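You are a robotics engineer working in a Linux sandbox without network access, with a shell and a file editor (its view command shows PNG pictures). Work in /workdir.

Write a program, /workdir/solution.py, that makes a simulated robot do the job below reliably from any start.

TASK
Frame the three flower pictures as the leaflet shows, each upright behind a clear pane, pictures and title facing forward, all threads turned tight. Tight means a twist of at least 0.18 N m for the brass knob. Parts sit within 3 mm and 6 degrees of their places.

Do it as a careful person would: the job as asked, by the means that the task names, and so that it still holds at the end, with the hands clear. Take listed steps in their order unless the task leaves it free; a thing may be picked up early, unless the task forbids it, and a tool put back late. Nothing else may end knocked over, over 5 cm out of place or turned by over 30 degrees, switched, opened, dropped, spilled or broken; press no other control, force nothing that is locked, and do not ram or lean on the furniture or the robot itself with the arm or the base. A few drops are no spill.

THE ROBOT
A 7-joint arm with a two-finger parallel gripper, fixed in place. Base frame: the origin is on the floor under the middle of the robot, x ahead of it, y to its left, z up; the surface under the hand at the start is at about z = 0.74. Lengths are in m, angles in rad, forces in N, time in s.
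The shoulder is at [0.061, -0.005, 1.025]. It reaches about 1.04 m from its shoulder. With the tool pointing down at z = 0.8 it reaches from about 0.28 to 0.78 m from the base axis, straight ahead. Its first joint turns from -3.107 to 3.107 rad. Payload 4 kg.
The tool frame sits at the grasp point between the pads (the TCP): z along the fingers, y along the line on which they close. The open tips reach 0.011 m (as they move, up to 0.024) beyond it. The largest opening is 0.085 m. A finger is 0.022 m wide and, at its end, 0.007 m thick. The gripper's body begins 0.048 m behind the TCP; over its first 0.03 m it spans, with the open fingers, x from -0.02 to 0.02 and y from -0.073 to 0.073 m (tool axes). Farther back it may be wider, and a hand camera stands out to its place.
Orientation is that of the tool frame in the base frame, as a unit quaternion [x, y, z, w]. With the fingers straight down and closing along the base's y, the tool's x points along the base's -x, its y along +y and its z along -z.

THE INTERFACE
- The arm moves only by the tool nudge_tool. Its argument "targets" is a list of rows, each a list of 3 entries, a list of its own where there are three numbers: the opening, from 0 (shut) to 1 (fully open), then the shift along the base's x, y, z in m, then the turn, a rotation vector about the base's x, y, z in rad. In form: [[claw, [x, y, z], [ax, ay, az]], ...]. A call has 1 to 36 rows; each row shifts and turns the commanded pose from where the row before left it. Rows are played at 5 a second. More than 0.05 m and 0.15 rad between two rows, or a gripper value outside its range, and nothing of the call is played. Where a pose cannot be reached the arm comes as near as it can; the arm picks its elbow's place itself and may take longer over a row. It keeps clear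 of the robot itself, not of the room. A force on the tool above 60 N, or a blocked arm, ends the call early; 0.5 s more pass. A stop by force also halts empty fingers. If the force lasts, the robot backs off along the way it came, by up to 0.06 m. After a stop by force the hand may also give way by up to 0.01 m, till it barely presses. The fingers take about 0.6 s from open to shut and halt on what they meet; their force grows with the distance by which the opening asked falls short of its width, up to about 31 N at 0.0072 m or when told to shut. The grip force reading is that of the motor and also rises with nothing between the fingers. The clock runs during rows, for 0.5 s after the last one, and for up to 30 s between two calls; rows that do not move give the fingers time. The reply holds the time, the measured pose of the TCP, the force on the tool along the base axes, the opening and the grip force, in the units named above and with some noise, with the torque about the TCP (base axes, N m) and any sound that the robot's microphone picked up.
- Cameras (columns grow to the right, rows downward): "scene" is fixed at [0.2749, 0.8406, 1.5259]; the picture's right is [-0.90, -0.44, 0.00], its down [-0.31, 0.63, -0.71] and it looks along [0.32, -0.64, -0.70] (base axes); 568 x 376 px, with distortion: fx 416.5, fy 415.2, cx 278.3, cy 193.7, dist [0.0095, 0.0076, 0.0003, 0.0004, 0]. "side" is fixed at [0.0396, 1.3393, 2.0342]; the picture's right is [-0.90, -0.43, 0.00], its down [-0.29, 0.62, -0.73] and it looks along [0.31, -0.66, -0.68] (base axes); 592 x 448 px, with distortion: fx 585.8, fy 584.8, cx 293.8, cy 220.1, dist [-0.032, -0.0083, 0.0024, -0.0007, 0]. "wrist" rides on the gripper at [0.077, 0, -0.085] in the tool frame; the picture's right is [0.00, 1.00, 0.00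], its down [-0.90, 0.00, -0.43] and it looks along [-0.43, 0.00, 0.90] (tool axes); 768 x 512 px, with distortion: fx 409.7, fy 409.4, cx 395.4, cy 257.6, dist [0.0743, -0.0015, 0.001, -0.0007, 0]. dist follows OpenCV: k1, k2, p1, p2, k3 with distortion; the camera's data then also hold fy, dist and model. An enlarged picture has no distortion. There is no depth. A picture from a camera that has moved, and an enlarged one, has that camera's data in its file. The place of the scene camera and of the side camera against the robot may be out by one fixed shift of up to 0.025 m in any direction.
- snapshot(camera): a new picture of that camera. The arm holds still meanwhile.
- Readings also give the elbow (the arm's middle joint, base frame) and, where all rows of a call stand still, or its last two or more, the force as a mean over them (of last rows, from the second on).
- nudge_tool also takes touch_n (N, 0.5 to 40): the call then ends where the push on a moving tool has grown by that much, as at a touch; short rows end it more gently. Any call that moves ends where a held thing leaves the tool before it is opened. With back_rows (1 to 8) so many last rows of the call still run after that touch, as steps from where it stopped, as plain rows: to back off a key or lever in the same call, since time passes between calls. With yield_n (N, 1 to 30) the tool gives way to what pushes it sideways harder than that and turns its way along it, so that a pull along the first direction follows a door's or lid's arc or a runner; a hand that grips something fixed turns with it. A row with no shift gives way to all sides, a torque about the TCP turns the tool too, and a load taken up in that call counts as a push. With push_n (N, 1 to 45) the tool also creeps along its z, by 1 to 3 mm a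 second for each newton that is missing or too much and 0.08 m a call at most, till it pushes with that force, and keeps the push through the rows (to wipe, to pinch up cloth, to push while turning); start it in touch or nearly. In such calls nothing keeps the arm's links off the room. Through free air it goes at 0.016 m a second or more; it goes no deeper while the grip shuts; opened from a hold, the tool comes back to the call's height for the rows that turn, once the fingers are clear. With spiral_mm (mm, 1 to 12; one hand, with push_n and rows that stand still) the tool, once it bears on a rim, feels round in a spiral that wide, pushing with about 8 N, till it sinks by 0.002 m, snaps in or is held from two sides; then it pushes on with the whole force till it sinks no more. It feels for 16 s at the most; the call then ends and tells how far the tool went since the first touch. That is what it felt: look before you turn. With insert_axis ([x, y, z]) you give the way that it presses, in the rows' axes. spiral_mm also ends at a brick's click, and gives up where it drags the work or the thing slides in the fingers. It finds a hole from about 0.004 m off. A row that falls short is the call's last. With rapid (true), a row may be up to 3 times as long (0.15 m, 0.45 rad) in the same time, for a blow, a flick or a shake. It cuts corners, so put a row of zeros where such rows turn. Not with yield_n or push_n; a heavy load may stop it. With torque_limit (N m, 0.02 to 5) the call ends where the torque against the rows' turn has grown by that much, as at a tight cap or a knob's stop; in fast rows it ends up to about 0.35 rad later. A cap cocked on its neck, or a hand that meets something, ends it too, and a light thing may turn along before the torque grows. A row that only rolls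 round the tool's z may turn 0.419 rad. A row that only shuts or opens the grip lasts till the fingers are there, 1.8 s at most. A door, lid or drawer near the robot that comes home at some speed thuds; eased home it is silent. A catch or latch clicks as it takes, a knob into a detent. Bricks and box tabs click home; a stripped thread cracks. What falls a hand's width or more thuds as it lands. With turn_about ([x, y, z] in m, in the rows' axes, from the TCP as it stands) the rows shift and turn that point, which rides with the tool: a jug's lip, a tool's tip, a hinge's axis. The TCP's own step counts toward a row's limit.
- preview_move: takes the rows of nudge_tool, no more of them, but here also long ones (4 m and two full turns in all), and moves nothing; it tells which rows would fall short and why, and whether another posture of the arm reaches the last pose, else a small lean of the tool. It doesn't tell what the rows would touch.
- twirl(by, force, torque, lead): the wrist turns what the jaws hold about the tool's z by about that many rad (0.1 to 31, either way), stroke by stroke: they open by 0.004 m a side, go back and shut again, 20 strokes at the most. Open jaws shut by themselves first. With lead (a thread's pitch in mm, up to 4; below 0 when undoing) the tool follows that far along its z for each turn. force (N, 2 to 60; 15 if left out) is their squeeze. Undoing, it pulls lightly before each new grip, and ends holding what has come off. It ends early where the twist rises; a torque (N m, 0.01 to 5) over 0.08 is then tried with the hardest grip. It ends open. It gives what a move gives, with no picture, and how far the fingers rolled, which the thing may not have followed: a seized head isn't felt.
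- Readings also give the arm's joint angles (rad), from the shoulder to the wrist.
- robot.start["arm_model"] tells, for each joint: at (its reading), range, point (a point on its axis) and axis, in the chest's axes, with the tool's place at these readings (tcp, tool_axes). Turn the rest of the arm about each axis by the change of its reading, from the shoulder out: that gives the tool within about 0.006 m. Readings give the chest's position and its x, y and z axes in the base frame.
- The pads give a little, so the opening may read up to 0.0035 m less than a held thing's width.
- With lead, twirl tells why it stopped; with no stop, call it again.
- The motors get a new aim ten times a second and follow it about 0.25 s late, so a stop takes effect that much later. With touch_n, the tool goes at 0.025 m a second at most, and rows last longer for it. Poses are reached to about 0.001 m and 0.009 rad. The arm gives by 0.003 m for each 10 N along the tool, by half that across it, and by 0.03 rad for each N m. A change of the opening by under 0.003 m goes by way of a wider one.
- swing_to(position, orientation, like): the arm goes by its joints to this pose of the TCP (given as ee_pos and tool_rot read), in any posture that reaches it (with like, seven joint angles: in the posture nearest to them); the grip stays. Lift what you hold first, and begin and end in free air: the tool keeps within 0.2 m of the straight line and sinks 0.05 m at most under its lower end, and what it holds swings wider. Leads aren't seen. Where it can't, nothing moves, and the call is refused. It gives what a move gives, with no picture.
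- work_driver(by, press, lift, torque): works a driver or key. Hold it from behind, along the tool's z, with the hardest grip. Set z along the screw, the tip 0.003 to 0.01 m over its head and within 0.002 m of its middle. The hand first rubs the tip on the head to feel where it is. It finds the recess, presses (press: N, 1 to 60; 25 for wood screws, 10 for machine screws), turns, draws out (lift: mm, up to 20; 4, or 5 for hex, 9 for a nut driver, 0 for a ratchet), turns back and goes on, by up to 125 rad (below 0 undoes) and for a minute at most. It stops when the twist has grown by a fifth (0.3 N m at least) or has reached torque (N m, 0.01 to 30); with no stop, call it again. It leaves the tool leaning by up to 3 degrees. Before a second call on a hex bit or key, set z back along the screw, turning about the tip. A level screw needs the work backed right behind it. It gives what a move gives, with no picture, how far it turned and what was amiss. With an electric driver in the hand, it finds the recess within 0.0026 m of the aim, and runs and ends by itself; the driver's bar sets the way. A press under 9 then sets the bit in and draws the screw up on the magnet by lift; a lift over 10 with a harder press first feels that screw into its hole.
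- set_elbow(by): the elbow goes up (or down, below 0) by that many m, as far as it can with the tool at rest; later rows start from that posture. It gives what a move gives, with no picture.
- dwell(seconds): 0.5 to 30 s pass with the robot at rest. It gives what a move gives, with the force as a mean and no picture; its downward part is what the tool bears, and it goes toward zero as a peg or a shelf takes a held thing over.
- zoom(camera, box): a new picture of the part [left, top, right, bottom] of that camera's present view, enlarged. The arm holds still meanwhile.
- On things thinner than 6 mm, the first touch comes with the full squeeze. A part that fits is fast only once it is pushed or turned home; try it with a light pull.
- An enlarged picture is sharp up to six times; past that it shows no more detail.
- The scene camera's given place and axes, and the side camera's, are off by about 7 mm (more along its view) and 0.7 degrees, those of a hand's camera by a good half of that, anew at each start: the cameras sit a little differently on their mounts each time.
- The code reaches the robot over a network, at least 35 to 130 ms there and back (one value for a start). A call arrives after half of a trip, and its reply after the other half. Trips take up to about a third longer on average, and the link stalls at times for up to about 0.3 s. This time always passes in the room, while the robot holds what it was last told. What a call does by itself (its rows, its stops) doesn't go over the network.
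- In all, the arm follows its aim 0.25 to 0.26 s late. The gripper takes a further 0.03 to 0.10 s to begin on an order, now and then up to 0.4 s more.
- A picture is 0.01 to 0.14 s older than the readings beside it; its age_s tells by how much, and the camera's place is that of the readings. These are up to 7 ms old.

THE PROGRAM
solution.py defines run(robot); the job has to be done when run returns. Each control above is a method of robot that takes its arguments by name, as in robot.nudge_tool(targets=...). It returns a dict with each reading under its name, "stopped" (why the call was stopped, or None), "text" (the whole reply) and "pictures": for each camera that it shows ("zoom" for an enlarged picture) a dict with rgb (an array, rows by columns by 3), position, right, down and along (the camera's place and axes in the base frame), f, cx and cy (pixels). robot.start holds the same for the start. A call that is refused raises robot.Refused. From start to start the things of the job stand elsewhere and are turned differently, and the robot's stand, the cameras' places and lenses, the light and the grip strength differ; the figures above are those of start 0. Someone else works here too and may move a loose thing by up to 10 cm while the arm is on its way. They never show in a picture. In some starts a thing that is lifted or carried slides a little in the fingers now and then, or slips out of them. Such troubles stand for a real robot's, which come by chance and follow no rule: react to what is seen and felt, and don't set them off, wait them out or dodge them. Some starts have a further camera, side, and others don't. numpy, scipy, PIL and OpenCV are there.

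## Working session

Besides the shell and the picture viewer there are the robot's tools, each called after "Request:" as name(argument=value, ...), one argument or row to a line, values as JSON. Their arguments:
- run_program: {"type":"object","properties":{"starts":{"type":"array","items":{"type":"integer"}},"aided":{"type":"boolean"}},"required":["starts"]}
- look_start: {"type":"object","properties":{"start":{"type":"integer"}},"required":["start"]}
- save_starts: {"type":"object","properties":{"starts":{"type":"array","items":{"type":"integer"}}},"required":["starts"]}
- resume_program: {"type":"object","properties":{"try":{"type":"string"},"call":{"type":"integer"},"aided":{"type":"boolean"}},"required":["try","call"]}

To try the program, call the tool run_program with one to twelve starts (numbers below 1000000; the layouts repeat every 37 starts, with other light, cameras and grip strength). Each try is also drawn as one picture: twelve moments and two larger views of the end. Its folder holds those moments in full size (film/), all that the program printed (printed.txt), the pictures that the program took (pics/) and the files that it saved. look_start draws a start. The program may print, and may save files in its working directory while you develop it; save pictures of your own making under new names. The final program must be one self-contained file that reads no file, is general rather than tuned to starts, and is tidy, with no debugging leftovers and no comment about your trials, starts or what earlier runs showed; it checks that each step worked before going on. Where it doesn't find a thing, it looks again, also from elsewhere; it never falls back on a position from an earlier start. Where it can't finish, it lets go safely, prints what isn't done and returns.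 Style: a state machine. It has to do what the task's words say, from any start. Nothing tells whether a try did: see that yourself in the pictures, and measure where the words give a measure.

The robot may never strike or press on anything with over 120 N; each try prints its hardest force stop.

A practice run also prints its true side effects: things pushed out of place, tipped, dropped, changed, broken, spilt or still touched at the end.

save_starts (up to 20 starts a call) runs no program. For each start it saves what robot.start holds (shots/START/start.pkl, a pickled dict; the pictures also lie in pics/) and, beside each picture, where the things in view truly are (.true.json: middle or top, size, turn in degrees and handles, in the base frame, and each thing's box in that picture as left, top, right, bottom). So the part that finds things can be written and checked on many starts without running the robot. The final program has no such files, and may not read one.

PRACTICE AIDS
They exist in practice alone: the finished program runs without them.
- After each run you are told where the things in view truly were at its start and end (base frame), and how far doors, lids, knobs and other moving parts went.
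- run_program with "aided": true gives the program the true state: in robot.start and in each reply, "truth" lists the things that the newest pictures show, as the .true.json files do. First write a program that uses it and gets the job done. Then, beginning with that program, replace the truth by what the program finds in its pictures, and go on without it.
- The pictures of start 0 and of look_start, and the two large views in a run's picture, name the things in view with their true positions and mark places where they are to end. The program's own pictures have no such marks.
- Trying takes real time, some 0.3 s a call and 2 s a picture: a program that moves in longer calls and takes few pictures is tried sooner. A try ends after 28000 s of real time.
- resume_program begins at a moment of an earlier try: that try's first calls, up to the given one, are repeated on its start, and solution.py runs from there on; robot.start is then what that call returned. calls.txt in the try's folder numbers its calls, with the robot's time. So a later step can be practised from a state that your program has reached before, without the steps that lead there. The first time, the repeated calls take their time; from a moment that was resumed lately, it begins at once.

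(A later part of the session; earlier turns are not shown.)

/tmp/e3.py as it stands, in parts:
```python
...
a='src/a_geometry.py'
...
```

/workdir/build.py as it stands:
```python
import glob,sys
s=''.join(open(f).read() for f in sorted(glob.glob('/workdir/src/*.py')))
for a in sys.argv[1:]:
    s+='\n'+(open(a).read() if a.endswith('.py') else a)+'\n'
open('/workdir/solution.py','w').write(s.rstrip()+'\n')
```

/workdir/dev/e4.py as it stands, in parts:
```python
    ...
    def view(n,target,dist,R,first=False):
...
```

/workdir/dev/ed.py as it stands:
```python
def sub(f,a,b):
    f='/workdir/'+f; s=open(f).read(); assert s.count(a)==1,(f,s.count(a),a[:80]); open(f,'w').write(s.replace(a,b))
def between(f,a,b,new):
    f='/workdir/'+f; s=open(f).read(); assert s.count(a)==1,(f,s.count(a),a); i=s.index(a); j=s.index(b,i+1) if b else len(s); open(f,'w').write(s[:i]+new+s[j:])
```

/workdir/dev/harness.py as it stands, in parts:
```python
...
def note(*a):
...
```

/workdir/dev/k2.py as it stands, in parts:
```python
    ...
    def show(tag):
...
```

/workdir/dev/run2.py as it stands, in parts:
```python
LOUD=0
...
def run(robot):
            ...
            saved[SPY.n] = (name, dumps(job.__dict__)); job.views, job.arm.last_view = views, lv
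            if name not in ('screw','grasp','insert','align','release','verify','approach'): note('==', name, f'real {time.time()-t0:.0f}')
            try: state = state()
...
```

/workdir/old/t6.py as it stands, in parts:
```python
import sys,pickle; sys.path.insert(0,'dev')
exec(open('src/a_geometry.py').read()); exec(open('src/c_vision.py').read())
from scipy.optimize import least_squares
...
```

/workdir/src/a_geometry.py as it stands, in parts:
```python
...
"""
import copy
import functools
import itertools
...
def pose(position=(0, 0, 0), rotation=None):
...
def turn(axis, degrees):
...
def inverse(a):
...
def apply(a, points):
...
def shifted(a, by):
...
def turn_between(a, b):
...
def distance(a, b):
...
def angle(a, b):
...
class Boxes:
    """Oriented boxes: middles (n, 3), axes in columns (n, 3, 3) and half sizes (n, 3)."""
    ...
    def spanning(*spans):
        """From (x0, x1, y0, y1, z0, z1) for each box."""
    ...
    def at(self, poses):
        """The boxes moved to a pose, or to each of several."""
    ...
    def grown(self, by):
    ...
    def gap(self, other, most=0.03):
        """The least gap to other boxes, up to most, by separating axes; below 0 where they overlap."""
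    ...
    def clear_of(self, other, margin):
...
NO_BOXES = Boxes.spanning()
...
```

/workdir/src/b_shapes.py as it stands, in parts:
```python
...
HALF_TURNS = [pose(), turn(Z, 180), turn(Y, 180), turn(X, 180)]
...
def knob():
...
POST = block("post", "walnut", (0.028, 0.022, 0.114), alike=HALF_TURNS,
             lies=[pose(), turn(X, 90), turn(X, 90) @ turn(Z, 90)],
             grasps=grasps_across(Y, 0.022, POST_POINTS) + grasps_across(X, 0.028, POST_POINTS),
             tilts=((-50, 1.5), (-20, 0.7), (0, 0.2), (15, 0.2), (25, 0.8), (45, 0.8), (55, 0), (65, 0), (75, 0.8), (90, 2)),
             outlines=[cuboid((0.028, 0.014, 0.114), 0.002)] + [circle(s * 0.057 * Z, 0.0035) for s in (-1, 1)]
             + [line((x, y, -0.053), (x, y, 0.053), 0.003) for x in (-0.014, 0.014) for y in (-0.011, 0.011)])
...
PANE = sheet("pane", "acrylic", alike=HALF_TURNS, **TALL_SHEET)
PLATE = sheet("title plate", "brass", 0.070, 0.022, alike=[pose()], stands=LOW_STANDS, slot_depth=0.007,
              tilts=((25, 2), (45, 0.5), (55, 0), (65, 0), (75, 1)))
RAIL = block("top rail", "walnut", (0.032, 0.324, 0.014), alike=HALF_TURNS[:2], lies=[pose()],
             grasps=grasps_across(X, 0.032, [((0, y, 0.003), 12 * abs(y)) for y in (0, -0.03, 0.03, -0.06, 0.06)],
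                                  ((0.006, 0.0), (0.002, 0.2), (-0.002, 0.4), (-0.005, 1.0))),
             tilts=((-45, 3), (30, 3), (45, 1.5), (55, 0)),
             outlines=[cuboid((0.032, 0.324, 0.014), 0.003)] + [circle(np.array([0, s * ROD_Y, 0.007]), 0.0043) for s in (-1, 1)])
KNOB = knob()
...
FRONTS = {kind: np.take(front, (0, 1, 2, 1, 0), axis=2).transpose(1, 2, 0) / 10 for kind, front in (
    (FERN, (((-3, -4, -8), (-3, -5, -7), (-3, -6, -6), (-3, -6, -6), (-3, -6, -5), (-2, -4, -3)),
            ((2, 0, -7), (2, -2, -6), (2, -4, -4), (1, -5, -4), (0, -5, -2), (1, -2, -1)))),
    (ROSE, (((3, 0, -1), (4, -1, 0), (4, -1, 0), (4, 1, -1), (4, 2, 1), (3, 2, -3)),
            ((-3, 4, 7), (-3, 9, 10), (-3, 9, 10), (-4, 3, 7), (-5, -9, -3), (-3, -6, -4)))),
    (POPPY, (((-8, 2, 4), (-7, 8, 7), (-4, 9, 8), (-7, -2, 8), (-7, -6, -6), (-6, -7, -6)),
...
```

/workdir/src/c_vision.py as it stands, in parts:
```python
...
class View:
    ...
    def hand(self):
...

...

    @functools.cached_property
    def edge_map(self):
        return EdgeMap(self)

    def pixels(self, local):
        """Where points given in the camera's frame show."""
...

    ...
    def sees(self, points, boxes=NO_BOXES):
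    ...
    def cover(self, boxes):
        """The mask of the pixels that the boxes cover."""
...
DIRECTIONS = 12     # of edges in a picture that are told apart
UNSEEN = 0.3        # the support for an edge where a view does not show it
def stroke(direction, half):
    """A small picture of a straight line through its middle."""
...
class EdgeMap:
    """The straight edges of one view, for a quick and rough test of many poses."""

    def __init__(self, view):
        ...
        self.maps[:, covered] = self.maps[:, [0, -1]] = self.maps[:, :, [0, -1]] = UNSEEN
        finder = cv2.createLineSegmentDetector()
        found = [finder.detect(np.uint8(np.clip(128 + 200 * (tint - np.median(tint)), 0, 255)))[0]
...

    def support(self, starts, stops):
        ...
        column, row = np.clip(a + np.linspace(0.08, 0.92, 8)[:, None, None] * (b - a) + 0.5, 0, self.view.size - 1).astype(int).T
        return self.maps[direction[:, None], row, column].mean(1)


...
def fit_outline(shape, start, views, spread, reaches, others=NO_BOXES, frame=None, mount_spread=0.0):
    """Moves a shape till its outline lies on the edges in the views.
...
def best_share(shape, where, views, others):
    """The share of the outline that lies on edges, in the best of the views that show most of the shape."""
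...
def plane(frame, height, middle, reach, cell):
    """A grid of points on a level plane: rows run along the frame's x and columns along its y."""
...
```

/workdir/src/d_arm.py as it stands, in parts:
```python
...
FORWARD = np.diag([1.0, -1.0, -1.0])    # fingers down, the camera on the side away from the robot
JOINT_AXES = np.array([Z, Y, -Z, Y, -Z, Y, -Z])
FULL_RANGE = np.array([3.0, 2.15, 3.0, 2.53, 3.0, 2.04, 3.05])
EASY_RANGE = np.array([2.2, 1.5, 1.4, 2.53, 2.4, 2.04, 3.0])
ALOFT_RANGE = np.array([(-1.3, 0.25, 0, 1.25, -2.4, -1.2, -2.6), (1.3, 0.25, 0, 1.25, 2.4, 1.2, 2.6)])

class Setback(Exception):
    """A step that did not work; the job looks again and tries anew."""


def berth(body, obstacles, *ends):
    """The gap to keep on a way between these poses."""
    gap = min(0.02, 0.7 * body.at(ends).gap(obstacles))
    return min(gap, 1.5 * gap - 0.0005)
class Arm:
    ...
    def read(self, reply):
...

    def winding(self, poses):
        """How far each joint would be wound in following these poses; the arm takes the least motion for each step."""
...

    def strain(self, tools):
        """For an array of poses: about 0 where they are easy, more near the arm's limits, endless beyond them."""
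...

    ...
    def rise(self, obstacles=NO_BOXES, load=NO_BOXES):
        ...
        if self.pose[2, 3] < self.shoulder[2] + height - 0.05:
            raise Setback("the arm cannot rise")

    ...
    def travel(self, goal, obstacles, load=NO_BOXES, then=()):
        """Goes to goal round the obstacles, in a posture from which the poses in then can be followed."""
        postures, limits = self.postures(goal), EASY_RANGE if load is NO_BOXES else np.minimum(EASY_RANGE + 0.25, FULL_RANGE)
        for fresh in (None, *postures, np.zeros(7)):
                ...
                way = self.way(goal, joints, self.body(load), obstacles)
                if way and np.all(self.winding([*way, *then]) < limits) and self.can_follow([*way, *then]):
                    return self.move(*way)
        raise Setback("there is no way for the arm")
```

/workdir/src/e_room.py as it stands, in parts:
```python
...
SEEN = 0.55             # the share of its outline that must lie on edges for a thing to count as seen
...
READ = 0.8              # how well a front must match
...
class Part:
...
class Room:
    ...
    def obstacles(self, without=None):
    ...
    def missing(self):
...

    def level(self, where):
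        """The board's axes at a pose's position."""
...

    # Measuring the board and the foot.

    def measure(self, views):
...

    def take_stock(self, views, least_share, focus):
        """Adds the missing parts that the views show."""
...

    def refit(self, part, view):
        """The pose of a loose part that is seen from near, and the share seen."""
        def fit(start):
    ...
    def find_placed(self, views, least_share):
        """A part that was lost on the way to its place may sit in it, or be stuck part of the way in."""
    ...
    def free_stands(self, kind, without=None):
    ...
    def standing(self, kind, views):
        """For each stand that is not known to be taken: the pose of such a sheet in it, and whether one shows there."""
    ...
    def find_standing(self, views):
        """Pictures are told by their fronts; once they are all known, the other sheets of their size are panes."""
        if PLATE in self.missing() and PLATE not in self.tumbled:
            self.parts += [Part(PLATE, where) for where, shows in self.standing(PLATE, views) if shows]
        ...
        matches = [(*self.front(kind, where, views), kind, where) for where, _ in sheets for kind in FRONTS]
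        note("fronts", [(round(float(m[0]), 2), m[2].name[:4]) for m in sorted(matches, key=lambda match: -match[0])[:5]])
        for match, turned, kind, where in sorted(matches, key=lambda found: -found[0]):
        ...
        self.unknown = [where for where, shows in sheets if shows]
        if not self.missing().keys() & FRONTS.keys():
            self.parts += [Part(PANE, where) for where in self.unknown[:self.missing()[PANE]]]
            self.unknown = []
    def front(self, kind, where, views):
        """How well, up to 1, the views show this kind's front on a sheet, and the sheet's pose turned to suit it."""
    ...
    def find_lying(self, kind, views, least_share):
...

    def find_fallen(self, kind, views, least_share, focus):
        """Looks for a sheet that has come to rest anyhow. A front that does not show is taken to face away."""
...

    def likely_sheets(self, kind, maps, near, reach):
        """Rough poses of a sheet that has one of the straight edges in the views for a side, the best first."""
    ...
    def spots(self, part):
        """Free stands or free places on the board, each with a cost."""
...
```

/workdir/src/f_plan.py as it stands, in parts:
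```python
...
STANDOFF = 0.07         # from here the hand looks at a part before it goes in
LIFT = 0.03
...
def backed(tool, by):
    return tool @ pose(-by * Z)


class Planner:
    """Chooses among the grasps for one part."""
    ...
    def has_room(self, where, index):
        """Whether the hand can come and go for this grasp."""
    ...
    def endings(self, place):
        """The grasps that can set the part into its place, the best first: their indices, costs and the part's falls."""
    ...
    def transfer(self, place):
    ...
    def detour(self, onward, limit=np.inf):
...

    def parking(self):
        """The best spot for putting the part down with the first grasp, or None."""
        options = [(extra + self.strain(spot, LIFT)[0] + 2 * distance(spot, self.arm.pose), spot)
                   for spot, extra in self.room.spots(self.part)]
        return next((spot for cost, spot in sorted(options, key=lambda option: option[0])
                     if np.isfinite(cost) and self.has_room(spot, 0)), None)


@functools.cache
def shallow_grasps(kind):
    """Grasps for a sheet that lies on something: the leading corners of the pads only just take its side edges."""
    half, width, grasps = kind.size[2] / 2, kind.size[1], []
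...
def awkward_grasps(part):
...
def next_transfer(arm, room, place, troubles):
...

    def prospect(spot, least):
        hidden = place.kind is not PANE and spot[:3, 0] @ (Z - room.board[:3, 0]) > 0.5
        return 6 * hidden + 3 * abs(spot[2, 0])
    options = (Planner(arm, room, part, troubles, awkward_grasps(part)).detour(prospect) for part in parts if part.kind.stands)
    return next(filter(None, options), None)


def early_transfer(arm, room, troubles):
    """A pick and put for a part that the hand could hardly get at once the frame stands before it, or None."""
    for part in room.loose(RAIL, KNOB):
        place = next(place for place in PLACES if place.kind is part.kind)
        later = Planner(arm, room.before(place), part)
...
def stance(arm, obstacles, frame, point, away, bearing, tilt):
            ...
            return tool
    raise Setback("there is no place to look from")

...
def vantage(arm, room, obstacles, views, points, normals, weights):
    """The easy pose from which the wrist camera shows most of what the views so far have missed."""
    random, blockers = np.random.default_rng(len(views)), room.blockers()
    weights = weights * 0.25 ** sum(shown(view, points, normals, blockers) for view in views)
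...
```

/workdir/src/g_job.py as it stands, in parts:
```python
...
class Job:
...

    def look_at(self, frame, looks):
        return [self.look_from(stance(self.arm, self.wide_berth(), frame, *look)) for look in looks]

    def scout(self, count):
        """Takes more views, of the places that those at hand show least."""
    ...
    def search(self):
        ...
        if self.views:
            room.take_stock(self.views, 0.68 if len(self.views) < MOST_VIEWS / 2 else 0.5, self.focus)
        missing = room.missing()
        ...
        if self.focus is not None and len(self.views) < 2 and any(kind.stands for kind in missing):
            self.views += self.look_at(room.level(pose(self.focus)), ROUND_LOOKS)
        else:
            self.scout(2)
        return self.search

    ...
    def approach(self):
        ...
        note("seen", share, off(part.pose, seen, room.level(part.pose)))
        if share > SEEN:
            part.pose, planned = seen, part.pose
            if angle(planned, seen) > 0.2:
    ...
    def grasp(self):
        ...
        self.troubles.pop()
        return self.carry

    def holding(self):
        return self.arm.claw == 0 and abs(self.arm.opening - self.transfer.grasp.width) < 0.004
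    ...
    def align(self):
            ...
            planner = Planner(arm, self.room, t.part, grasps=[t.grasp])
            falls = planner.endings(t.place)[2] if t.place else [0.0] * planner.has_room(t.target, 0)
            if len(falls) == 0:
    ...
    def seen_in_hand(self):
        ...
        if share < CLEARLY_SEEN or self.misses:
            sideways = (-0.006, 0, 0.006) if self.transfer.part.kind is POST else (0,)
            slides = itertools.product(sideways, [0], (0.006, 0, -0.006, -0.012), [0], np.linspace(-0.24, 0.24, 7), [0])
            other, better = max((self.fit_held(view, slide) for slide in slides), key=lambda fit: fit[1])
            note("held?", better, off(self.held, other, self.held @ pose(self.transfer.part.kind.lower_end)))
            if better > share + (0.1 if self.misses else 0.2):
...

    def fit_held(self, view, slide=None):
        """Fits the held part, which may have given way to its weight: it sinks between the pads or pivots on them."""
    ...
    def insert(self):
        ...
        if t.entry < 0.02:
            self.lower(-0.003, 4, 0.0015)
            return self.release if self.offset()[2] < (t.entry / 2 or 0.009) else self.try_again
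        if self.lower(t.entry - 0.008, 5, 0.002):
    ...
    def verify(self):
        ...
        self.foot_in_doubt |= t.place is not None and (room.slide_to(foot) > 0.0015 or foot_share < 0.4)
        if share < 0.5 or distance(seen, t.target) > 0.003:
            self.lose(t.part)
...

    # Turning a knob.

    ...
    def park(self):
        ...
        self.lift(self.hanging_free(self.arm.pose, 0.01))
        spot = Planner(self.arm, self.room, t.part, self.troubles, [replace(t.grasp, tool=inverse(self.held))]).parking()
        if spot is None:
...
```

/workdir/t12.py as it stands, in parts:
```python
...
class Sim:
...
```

```bash
cd /workdir && cat > /tmp/e.py <<'EOF'
exec(open('/workdir/dev/ed.py').read())
A='src/d_arm.py'
sub(A,'''EASY_RANGE = np.array([2.2, 1.5, 1.4, 2.53, 2.4, 2.04, 3.0])
''','''LADEN_RANGE = np.array([2.6, 2.0, 2.0, 2.53, 2.9, 2.04, 3.05])     # within which a part is rather carried low than swung aloft
EASY_RANGE = np.array([2.2, 1.5, 1.4, 2.53, 2.4, 2.04, 3.0])
''')
sub(A,'''    """A step that did not work; the job looks again and tries anew."""
''','''    """A step that did not work; the job looks again and tries anew."""


class NoWay(Setback):
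    """A pose to which no free way was found."""
''')
between(A,'    def winding(self, poses):','    def strain(self, tools):','''    def course(self, poses):
        """The joint angles at each of these poses, if the arm follows them; it takes the least motion for each step."""
        joints, course = self.joints, []
        for before, after in itertools.pairwise([self.pose, *poses]):
            step = np.r_[after[:3, 3] - before[:3, 3], turn_between(before, after)]
            count = int(np.linalg.norm(step * (5, 5, 5, 1, 1, 1)) / 0.08) + 1
            for _ in range(count):
                links = self.links(joints)
                axes = np.einsum("nij,nj->ni", links[:, :3, :3], JOINT_AXES)
                levers = links[-1, :3, 3] - np.vstack([self.shoulder, links[:-1, :3, 3]])
                joints = joints + np.linalg.lstsq(np.c_[np.cross(axes, levers), axes].T, step / count, rcond=None)[0]
            course.append(joints)
        return np.array(course)

    def keeps_within(self, poses, limits, obstacles):
        """Whether in following these poses the joints stay within the limits and the forearm clear of the obstacles."""
        course, forearm = self.course(poses), Boxes.spanning((-0.05, 0.05, -0.05, 0.05, -self.forearm - 0.06, -0.06))
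        return np.all(np.abs(course) < limits) and forearm.at([self.links(joints)[3] for joints in course]).clear_of(obstacles, 0.005)

''')
sub(A,'raise Setback("the arm cannot rise")','raise NoWay("the arm cannot rise")')
sub(A,'EASY_RANGE if load is NO_BOXES else np.minimum(EASY_RANGE + 0.25, FULL_RANGE)','EASY_RANGE if load is NO_BOXES else LADEN_RANGE')
sub(A,'np.all(self.winding([*way, *then]) < limits) and','self.keeps_within([*way, *then], limits, obstacles) and')
sub(A,'raise Setback("there is no way for the arm")','raise NoWay("there is no way for the arm")')

V='src/c_vision.py'
sub(V,'''    @functools.cached_property
    def edge_map(self):
        return EdgeMap(self)

''','')
between(V,'    """The straight edges of one view, for a quick','        finder = cv2.createLineSegmentDetector()','''    """The straight edges of one view, outside the known things, for a quick and rough test of many poses."""

    def __init__(self, view, known):
        self.view, covered = view, view.cover(view.hand.grown(0.002) + known) > 0
        image, strengths, crests = 2 * view.log - view.log.mean(2, keepdims=True), [], []
        rightward, downward = (cv2.Sobel(image, -1, dx, 1 - dx, scale=1 / 8) for dx in (1, 0))
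        for direction in np.arange(DIRECTIONS) * np.pi / DIRECTIONS:
            along = np.float32(stroke(direction, 4))
            slope = cv2.filter2D(cv2.addWeighted(downward, np.cos(direction), rightward, -np.sin(direction), 0), -1, along / along.sum())
            strengths.append(cv2.sqrt(cv2.transform(slope * slope, np.ones((1, 3)))))
            crests.append(strengths[-1] >= cv2.dilate(strengths[-1], stroke(direction + np.pi / 2, 2)))
        least, self.maps = 0.9 * functools.reduce(np.maximum, strengths), np.empty((DIRECTIONS, *covered.shape), np.float16)
        for layer, strength, crest in zip(self.maps, strengths, crests):
            marks = np.clip(strength / 0.04 - 0.2, 0, 1) * (crest & (strength > least))
            layer[:] = cv2.blur(cv2.dilate(marks, np.ones((5, 5))), (3, 3))
        self.maps[:, covered] = self.maps[:, [0, -1]] = self.maps[:, :, [0, -1]] = UNSEEN
''')
sub(V,'return self.maps[direction[:, None], row, column].mean(1)','return self.maps[direction[:, None], row, column].mean(1, dtype=float)')
EOF
python /tmp/e.py; cat t39.py | head -40; grep -n "winding" *.py dev/*.py | grep -v solution | cut -c1-80
```

```text
exec(open('dev/lib.py').read())
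ims=[]
for run,n,nm,kind in (('019_start6',220,'fern',FERN),('019_start7',257,'poppy',POPPY)):
    S=endstate(run); V=runviews(run,S['arm'].mount); r=S['room']; vs=[]
    r.tumbled=set()
    for p in r.parts: p.unread=False
    for k,v in V.items():
        t=[x for x in v.truth if nm in x['name']]
        if k>n and t:
            c=np.array(t[0]['centre']); u=v.project(c[None])[0]
            if v.inside(u[None],40)[0] and v.sees(c[None],v.hand)[0] and len(vs)<5: vs.append(v)
    t0=time.time(); r.find_fallen(kind,vs,.68,c+(.05,.05,0)); p=r.parts[-1]; print(run,'true',apply(inverse(r.board),c),time.time()-t0,p.kind.name,p.unread)
    class R: start=shot(int(run.split('start')[1]))[0]
    t0=time.time(); t=next_transfer(Arm(R()),r,next(q for q in PLACES if q.kind is kind),[]); print(time.time()-t0,t and (t.grasp.tilt,t.grasp.press,t.cost,t.place is not None,t.target[2,:3]))
    for v in vs[:4]:
        im=draw(v,kind,p.pose,1,r.blockers(p)); u=v.project(c[None])[0]
        x0,y0=np.clip(u[0]-190,0,768-380).astype(int),np.clip(u[1]-150,0,512-300).astype(int); ims.append(im[y0:y0+300,x0:x0+380])
save(grid(ims,4))
t35.py:12:                print('    goal',j.round(1),None if not w else (len(w)
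t48.py:18:                print('     goal',j.round(2),None if w is None else ar
```

```bash
cd /workdir && cat > /tmp/e.py <<'EOF'
exec(open('/workdir/dev/ed.py').read())
R='src/e_room.py'
between(R,'    def take_stock(self, views, least_share, focus):','    def refit(self, part, view):','''    def take_stock(self, views, thorough, focus):
        """Adds the missing parts that the views show. A thorough search makes do with fainter signs."""
        self.doubtful, least_share = [], 0.5 if thorough else 0.68
        self.find_standing(views)
        self.find_placed(views, least_share)
        for kind in (RAIL, POST, KNOB):
            if kind in self.missing():
                self.find_lying(kind, views, least_share)
        for kind in (*FRONTS, PANE, PLATE):
            if kind in self.missing() and len(views) >= (14 if focus is None else 4):
                self.find_fallen(kind, views, thorough, focus)

''')
between(R,'        if PLATE in self.missing() and PLATE not in self.tumbled:','''        note("fronts"''','''        sought = self.missing().keys() - self.tumbled
        if PLATE in sought:
            self.parts += [Part(PLATE, where) for where, shows in self.standing(PLATE, views) if shows]
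        sheets = self.standing(PANE, views) if sought & {PANE, *FRONTS} else []
        matches = [(*self.front(kind, where, views), kind, where) for where, _ in sheets for kind in FRONTS if kind in sought]
''')
sub(R,'''        if not self.missing().keys() & FRONTS.keys():
            self.parts += [Part(PANE''','''        if PANE in sought and not self.missing().keys() & FRONTS.keys():
            self.parts += [Part(PANE''')
between(R,'    def find_fallen(self, kind, views, least_share, focus):','    def likely_sheets(','''    def find_fallen(self, kind, views, thorough, focus):
        """Looks for a sheet that has come to rest anyhow. A front that does not show is taken to face away."""
        near = self.board[:3, 3] if focus is None else focus
        patch = plane(self.level(pose(near)), 0, (0, 0), (0.1, 0.1), 0.05).reshape(-1, 3)
        views = sorted(views[-8:], key=lambda view: -view.sees(patch, view.hand).sum())[:6]
        opaque = sum((p.solid.grown(0.001) for p in self.parts if p.kind is not PANE and not thorough), NO_BOXES)
        starts = self.likely_sheets(kind, [EdgeMap(view, opaque) for view in views], near, 0.55 if focus is None else 0.3)
        things, blockers, fits = self.things(), self.blockers(), []
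        for start in starts + self.free_stands(kind):
            if all(distance(start, fit[2]) > 0.005 for fit in fits):
                where, share = fit_outline(kind, start, views, [0.004] * 3 + [0.06] * 3, [0.005, 0.003, 0.002, 0.001, 0.001], blockers)
                solid, apart = kind.solid.at(where), all(distance(where, p.pose) > 0.008 for p in self.parts)
                note("  fallen?", share, apply(inverse(self.board), where[:3, 3]), where[2, :3], solid.gap(things), solid.gap(self.obstacles())) if LOUD else 0
                if apart and solid.gap(things) > -0.003 and solid.gap(self.obstacles()) < 0.002:
                    match, turned = (0.0, where) if kind is PANE or share < 0.4 else self.front(kind, where, views)
                    share = (share + best_share(kind, where, views, blockers)) / 2
                    fits.append((share + 0.18 * (match > READ), match > READ, turned))
        note("fallen", kind.name, [(round(s, 2), m, apply(inverse(self.board), w[:3, 3]), w[2, :3].round(2)) for s, m, w in sorted(fits, key=lambda fit: -fit[0])[:3]])
        if fits:
            share, read, where = max(fits, key=lambda fit: fit[0])
            if not read:
                eye = np.mean([view.eye for view in views], axis=0)
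                where = max(where @ np.array(HALF_TURNS), key=lambda a: a[:3, 0] @ (eye - a[:3, 3]) + a[2, 2])
            part = Part(kind, where, unread=kind is not PANE and not read)
            (self.parts if share > (0.63 if thorough else 0.68) else self.doubtful).append(part)

''')
sub(R,'''    # Measuring the board and the foot.
''','''    def faces_away(self, where):
        """Whether the front of a sheet at this pose is turned down or away from the robot."""
        return where[:3, 0] @ (Z - self.board[:3, 0]) > 0.5

    # Measuring the board and the foot.
''')

P='src/f_plan.py'
between(P,'    def parking(self):','@functools.cache','''    def parking(self):
        """The best spot for putting the part down with the first grasp, and how far it will fall there."""
        options = sorted(((extra + self.strain(spot, LIFT)[0] + 2 * distance(spot, self.arm.pose), spot)
                          for spot, extra in self.room.spots(self.part)), key=lambda option: option[0])
        for fall, (cost, spot) in itertools.product((0.0, 0.005, 0.012, 0.02), options):
            if np.isfinite(cost) and self.has_room(shifted(spot, fall * Z), 0):
                return spot, fall
        raise Setback(f"there is no room for the {self.kind.name}")


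''')
between(P,'''    def prospect(spot, least):''','def early_transfer(','''    def prospect(spot, least):
        if place.kind is PANE or not room.faces_away(spot):
            return 3 * abs(spot[2, 0])
        tool = pose(spot[:3, 3] + place.kind.size[2] / 2 * Z, room.board[:3, :3] @ FORWARD)
        turning = sum(arm.strain(backed(tool @ turn(Z, degrees), STANDOFF)) for degrees in (0, 180))
        return 9 if abs(spot[2, 0]) > 0.5 else 4 + min(turning, 5)
    options = (Planner(arm, room, part, troubles, awkward_grasps(part)).detour(prospect) for part in parts if part.kind.stands)
    return next(filter(None, options), None)


''')
sub(P,'''            return tool
    raise Setback("there is no place to look from")''','''            return tool
    raise NoWay("there is no place to look from")''')
sub(P,'random, blockers = np.random.default_rng(len(views)), room.blockers()','random, blockers = room.random, room.blockers()')
sub(P,'''        raise Setback("there is no place to look from")''','''        raise NoWay("there is no place to look from")''')

J='src/g_job.py'
between(J,'    def look_at(self, frame, looks):','    def scout(','''    def looks_at(self, frame, looks):
        """Takes these looks one by one, but for those that the arm cannot get to."""
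        for look in looks:
            with contextlib.suppress(NoWay):
                yield self.look_from(stance(self.arm, self.wide_berth(), frame, *look))

    def look_at(self, frame, looks):
        views = list(self.looks_at(frame, looks))
        if not views:
            raise NoWay("there is no place to look from")
        return views

''')
sub('src/a_geometry.py','import copy\n','import contextlib\nimport copy\n')
sub(J,'room.take_stock(self.views, 0.68 if len(self.views) < MOST_VIEWS / 2 else 0.5, self.focus)','room.take_stock(self.views, len(self.views) >= MOST_VIEWS / 2, self.focus)')
sub(J,'''            self.views += self.look_at(room.level(pose(self.focus)), ROUND_LOOKS)
        else:
            self.scout(2)
''','''            self.views += self.looks_at(room.level(pose(self.focus)), ROUND_LOOKS)
            self.scout(max(0, 4 - len(self.views)))
        else:
            self.scout(2)
''')
sub(J,'        if share > SEEN:\n            part.pose, planned','        if share > (0.35 if part.kind in room.tumbled and part.kind.stands else SEEN):\n            part.pose, planned')
between(J,'''            sideways = (-0.006, 0, 0.006) if''','''            note("held?"''','''            other, better = max(self.slides(view), key=lambda fit: fit[1])
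''')
sub(J,'''    def fit_held(self, view, slide=None):''','''    def slides(self, view):
        """Fits of the held part that begin far from its known pose. A light sheet seldom pivots much."""
        kind = self.transfer.part.kind
        aside = 0.006 if kind is POST else 0.003 if kind.stands else 0
        for slide in itertools.product(np.unique((-aside, 0, aside)), [0], (0.006, 0, -0.006, -0.012), [0],
                                       np.linspace(-0.24, 0.24, 7), [0]):
            held, share = self.fit_held(view, slide)
            yield held, share - bool(kind.stands) * 2 * max(angle(held, self.held) - 0.06, 0)

    def fit_held(self, view, slide=None):''')
sub(J,'''            self.lower(-0.003, 4, 0.0015)
            return self.release if self.offset()[2] < (t.entry / 2 or 0.009) else self.try_again''','''            self.lower(t.fall - 0.003, 4, 0.0015)
            return self.release if self.offset()[2] < (t.entry / 2 or 0.009) + t.fall else self.try_again''')
sub(J,'''            falls = planner.endings(t.place)[2] if t.place else [0.0] * planner.has_room(t.target, 0)''','''            falls = planner.endings(t.place)[2] if t.place else [t.fall] * planner.has_room(shifted(t.target, t.fall * Z), 0)''')
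between(J,'''        if share < 0.5 or distance(seen, t.target) > 0.003:''','''    # Turning a knob.''','''        if share < (0.65 if t.place and t.part.kind.fall else 0.5) or distance(seen, t.target) > 0.003:
            self.lose(t.part)
            raise Setback(f"the {t.part.kind.name} is not where it was put")
        self.troubles.pop()
        return self.read_front if t.part.unread else self.choose

    def read_front(self):
        """Looks at the front of a sheet that has been turned over, to tell which way up it is."""
        room, part, views = self.room, self.transfer.part, []
        part.pose = max(part.pose, part.pose @ turn(X, 180), key=lambda where: where[2, 2])
        if room.faces_away(part.pose):
            return self.choose
        for view in self.looks_at(room.level(part.pose), ROUND_LOOKS):
            views.append(view)
            match, turned = room.front(part.kind, part.pose, [view])
            note("read", match, turned[2, :3])
            if match > READ:
                part.pose, part.unread = turned, False
                return self.choose
        self.lose(part)
        self.views = views
        return self.choose

''')
between(J,'''        spot = Planner(self.arm, self.room, t.part, self.troubles, [replace''','''        return self.carry

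    def clear_hand''','''        planner = Planner(self.arm, self.room, t.part, self.troubles, [replace(t.grasp, tool=inverse(self.held))])
        (t.target, t.fall), t.place = planner.parking(), None
''')
EOF
python /tmp/e.py; sed -i 's/r.find_fallen(kind,vs,.68,/r.find_fallen(kind,vs,False,/' t39.py; /usr/bin/time -v python t39.py 2>&1 | grep -E "019|fallen|Maximum res|Error|line|^[0-9]" | cut -c1-250; cat t43.py
```

```text
bash: line 454: /usr/bin/time: No such file or directory
exec(open('dev/lib.py').read())
QUIET=1
class R:
    def __init__(s,st): s.start=st
rng=np.random.default_rng(int(os.environ.get('SEED',0)))
for s in map(int,sys.argv[1:]):
    st,T=shot(s); F=true_fixture(T); arm=Arm(R(st))
    for idx in (4,5,6,7,9,13,13):
        room=Room(F,pose((.22,0,0))@LEAFLET_LEAN); room.parts=true_parts(T,F); place=PLACES[idx]; kind=place.kind
        for pl in PLACES[:idx]:
            p=room.loose(pl.kind)[0]; p.pose=room.target(pl); p.place=pl
        part=room.loose(kind)[0]
        if kind is PANE: room.parts=[p for p in room.parts if p is part or p.kind is not PANE or p.place]; 
        for _ in range(999):
            y=rng.uniform(-.1,.42) if idx<7 else rng.uniform(-.4,.1) if idx<10 else rng.uniform(-.1,.2)
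            x=rng.uniform(-.3,.1); lie=kind.lies[rng.integers(2)]
            w=F@shifted(turn(Z,rng.uniform(0,360))@lie,(x,y,.0015 if x>-.23 else -.0105))
            if kind.solid.at(w).gap(room.obstacles(part)[2:])>0 and kind.solid.at(w).gap(GROUND.at(F))>-.0005: break
        part.pose=true=w; down=lie[2,0]>0; out=[]; t0=time.time()
        if down and kind is not PANE: part.unread=True; part.pose=w@(pose(),turn(X,180))[rng.integers(2)]
        for step in range(7):
            t=next_transfer(arm,room,place,[])
            if t is None: out.append('NONE'); break
            what='PLACE' if t.place else 'stand' if abs(t.target[2,2])>.5 else 'flat'
            zg=(t.grasp.tool@np.r_[0,0,tip_reach(t.grasp.width),1])[2]*1e3
            out.append(f"{what}(t{t.grasp.tilt} z{zg:.0f} {'s' if t.grasp.press else ''} c{t.cost:.1f})")
            if t.place: break
            true=t.target@inverse(part.pose@t.alike)@true; part.pose=t.target
            if part.unread:
                fr=-true[:3,0]
                if fr[2]>.5 or fr@F[:3,0]<-.5: part.unread=False; part.pose=true; out.append('read'+('^' if true[2,2]>-.5 else 'v'))
                elif abs(true[2,2])>.5: part.pose=true if true[2,2]>0 else true@turn(X,180)
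        print(s,kind.name[:5],'down' if down else 'up  ',f'({x:.2f},{y:.2f}) {time.time()-t0:.0f}s',' '.join(out),flush=True)
```

```bash
cd /workdir && (python t39.py 2>&1 | cut -c1-250) && (timeout 400 python t43.py 0 1 > /tmp/a.txt 2>&1 & timeout 400 python t43.py 2 5 > /tmp/b.txt 2>&1; wait; cat /tmp/a.txt /tmp/b.txt | cut -c1-200)
```

```text
 fallen fern picture [(np.float64(1.06), np.True_, array([-0.078,  0.401,  0.01 ]), array([-0.91, -0.42, -0.03])), (np.float64(1.05), np.True_, array([-0.078,  0.401,  0.01 ]), array([-0.91, -0.42, -0.03])), (np.float64(0.73), np.False_, array([-0.08
019_start6 true [-0.078  0.402  0.009] 5.45684552192688 fern picture False
1.6599719524383545 None
 fallen poppy picture [(np.float64(0.93), np.True_, array([-0.203,  0.293,  0.061]), array([0.43, 0.1 , 0.9 ])), (0.54, False, array([-0.197,  0.294,  0.051]), array([-0.41, -0.08,  0.91])), (0.46, False, array([0.008, 0.264, 0.036]), array([-0.8 ,  
019_start7 true [-0.203  0.294  0.064] 8.1732759475708 poppy picture False
0.6475553512573242 (60, 0.0, np.float64(0.384), True, array([ 0., -0.,  1.]))
0 fern  down (0.10,0.10) 7s flat(t-60 z-38 s c14.1) stand(t-120 z-44 s c12.4) stand(t50 z47  c10.5) stand(t50 z47  c10.5) stand(t50 z47  c10.5) stand(t50 z47  c10.5) stand(t50 z47  c10.5)
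0 rose  down (-0.15,0.39) 11s stand(t110 z-38 s c12.8) stand(t15 z44  c10.5) stand(t15 z44  c10.5) stand(t15 z44  c10.5) stand(t15 z44  c10.5) stand(t15 z44  c10.5) stand(t15 z44  c10.5)
0 poppy up   (-0.19,0.38) 5s PLACE(t60 z44 s c2.9)
0 pane down (-0.13,-0.23) 8s stand(t90 z0 s c3.0) PLACE(t60 z48  c0.4)
0 pane down (-0.20,-0.27) 6s PLACE(t60 z44 s c2.1)
0 title up   (-0.13,-0.01) 1s PLACE(t50 z1 s c3.4)
0 title down (-0.15,0.19) 0s NONE
1 fern  up   (-0.15,-0.07) 10s flat(t-90 z0 s c6.5) PLACE(t60 z44 s c2.3)
1 rose  up   (0.01,0.41) 1s NONE
1 poppy down (0.07,0.40) 9s stand(t-60 z44 s c8.3) stand(t15 z44  c1.7) readv flat(t-90 z-44 s c8.6) stand(t90 z38 s c3.2) PLACE(t15 z44  c0.6)
1 pane up   (-0.30,-0.11) 6s PLACE(t60 z44 s c2.1)
1 pane up   (-0.22,-0.06) 3s stand(t95 z52  c3.3) PLACE(t20 z44  c0.6)
1 title up   (0.08,0.08) 1s flat(t-90 z0 s c7.5) PLACE(t50 z1 s c3.4)
1 title up   (-0.23,0.12) 0s PLACE(t50 z1 s c3.4)
2 fern  down (0.10,0.10) 7s flat(t-90 z44 s c13.1) stand(t-120 z-44 s c12.3) stand(t40 z46  c10.5) stand(t40 z46  c10.5) stand(t40 z46  c10.5) stand(t40 z46  c10.5) stand(t40 z46  c10.5)
2 rose  down (-0.15,0.39) 12s stand(t100 z-44 s c7.9) stand(t5 z44  c1.8) readv flat(t-90 z-44 s c6.3) PLACE(t60 z44 s c2.1)
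2 poppy up   (-0.19,0.38) 5s stand(t80 z44 s c3.9) PLACE(t15 z44  c0.6)
2 pane up   (-0.29,-0.09) 9s stand(t-100 z0 s c3.2) PLACE(t60 z48  c0.4)
2 pane down (-0.13,-0.23) 6s stand(t90 z0 s c3.2) PLACE(t25 z45  c0.6)
2 title down (-0.20,-0.02) 1s stand(t40 z1 s c8.3) stand(t0 z-1  c1.9) read^ PLACE(t55 z9  c0.9)
2 title up   (-0.18,-0.06) 2s flat(t-90 z0 s c6.6) PLACE(t50 z1 s c2.4)
5 fern  up   (-0.15,0.40) 5s flat(t-60 z-44 s c7.2) PLACE(t60 z44 s c2.3)
5 rose  up   (0.01,0.41) 1s NONE
5 poppy down (0.10,0.08) 0s NONE
5 pane up   (-0.30,-0.11) 5s PLACE(t60 z44 s c2.1)
5 pane up   (-0.22,-0.06) 2s PLACE(t75 z49  c2.3)
5 title up   (0.08,0.08) 1s NONE
5 title up   (-0.23,0.12) 1s PLACE(t50 z1 s c2.6)
```

```bash
cd /workdir && python - <<'EOF'
exec(open('/workdir/dev/ed.py').read())
sub('dev/run2.py',"note('==', name, f'real {time.time()-t0:.0f}')","note('==', name, f'real {time.time()-t0:.0f} cpu {time.process_time():.0f} mem {__import__(\"resource\").getrusage(0).ru_maxrss>>10}')")
EOF
python build.py dev/truth.py dev/harness.py LIMIT=2400 dev/run2.py && python -c "import ast;ast.parse(open('solution.py').read())"
```

```text
(no output)
```

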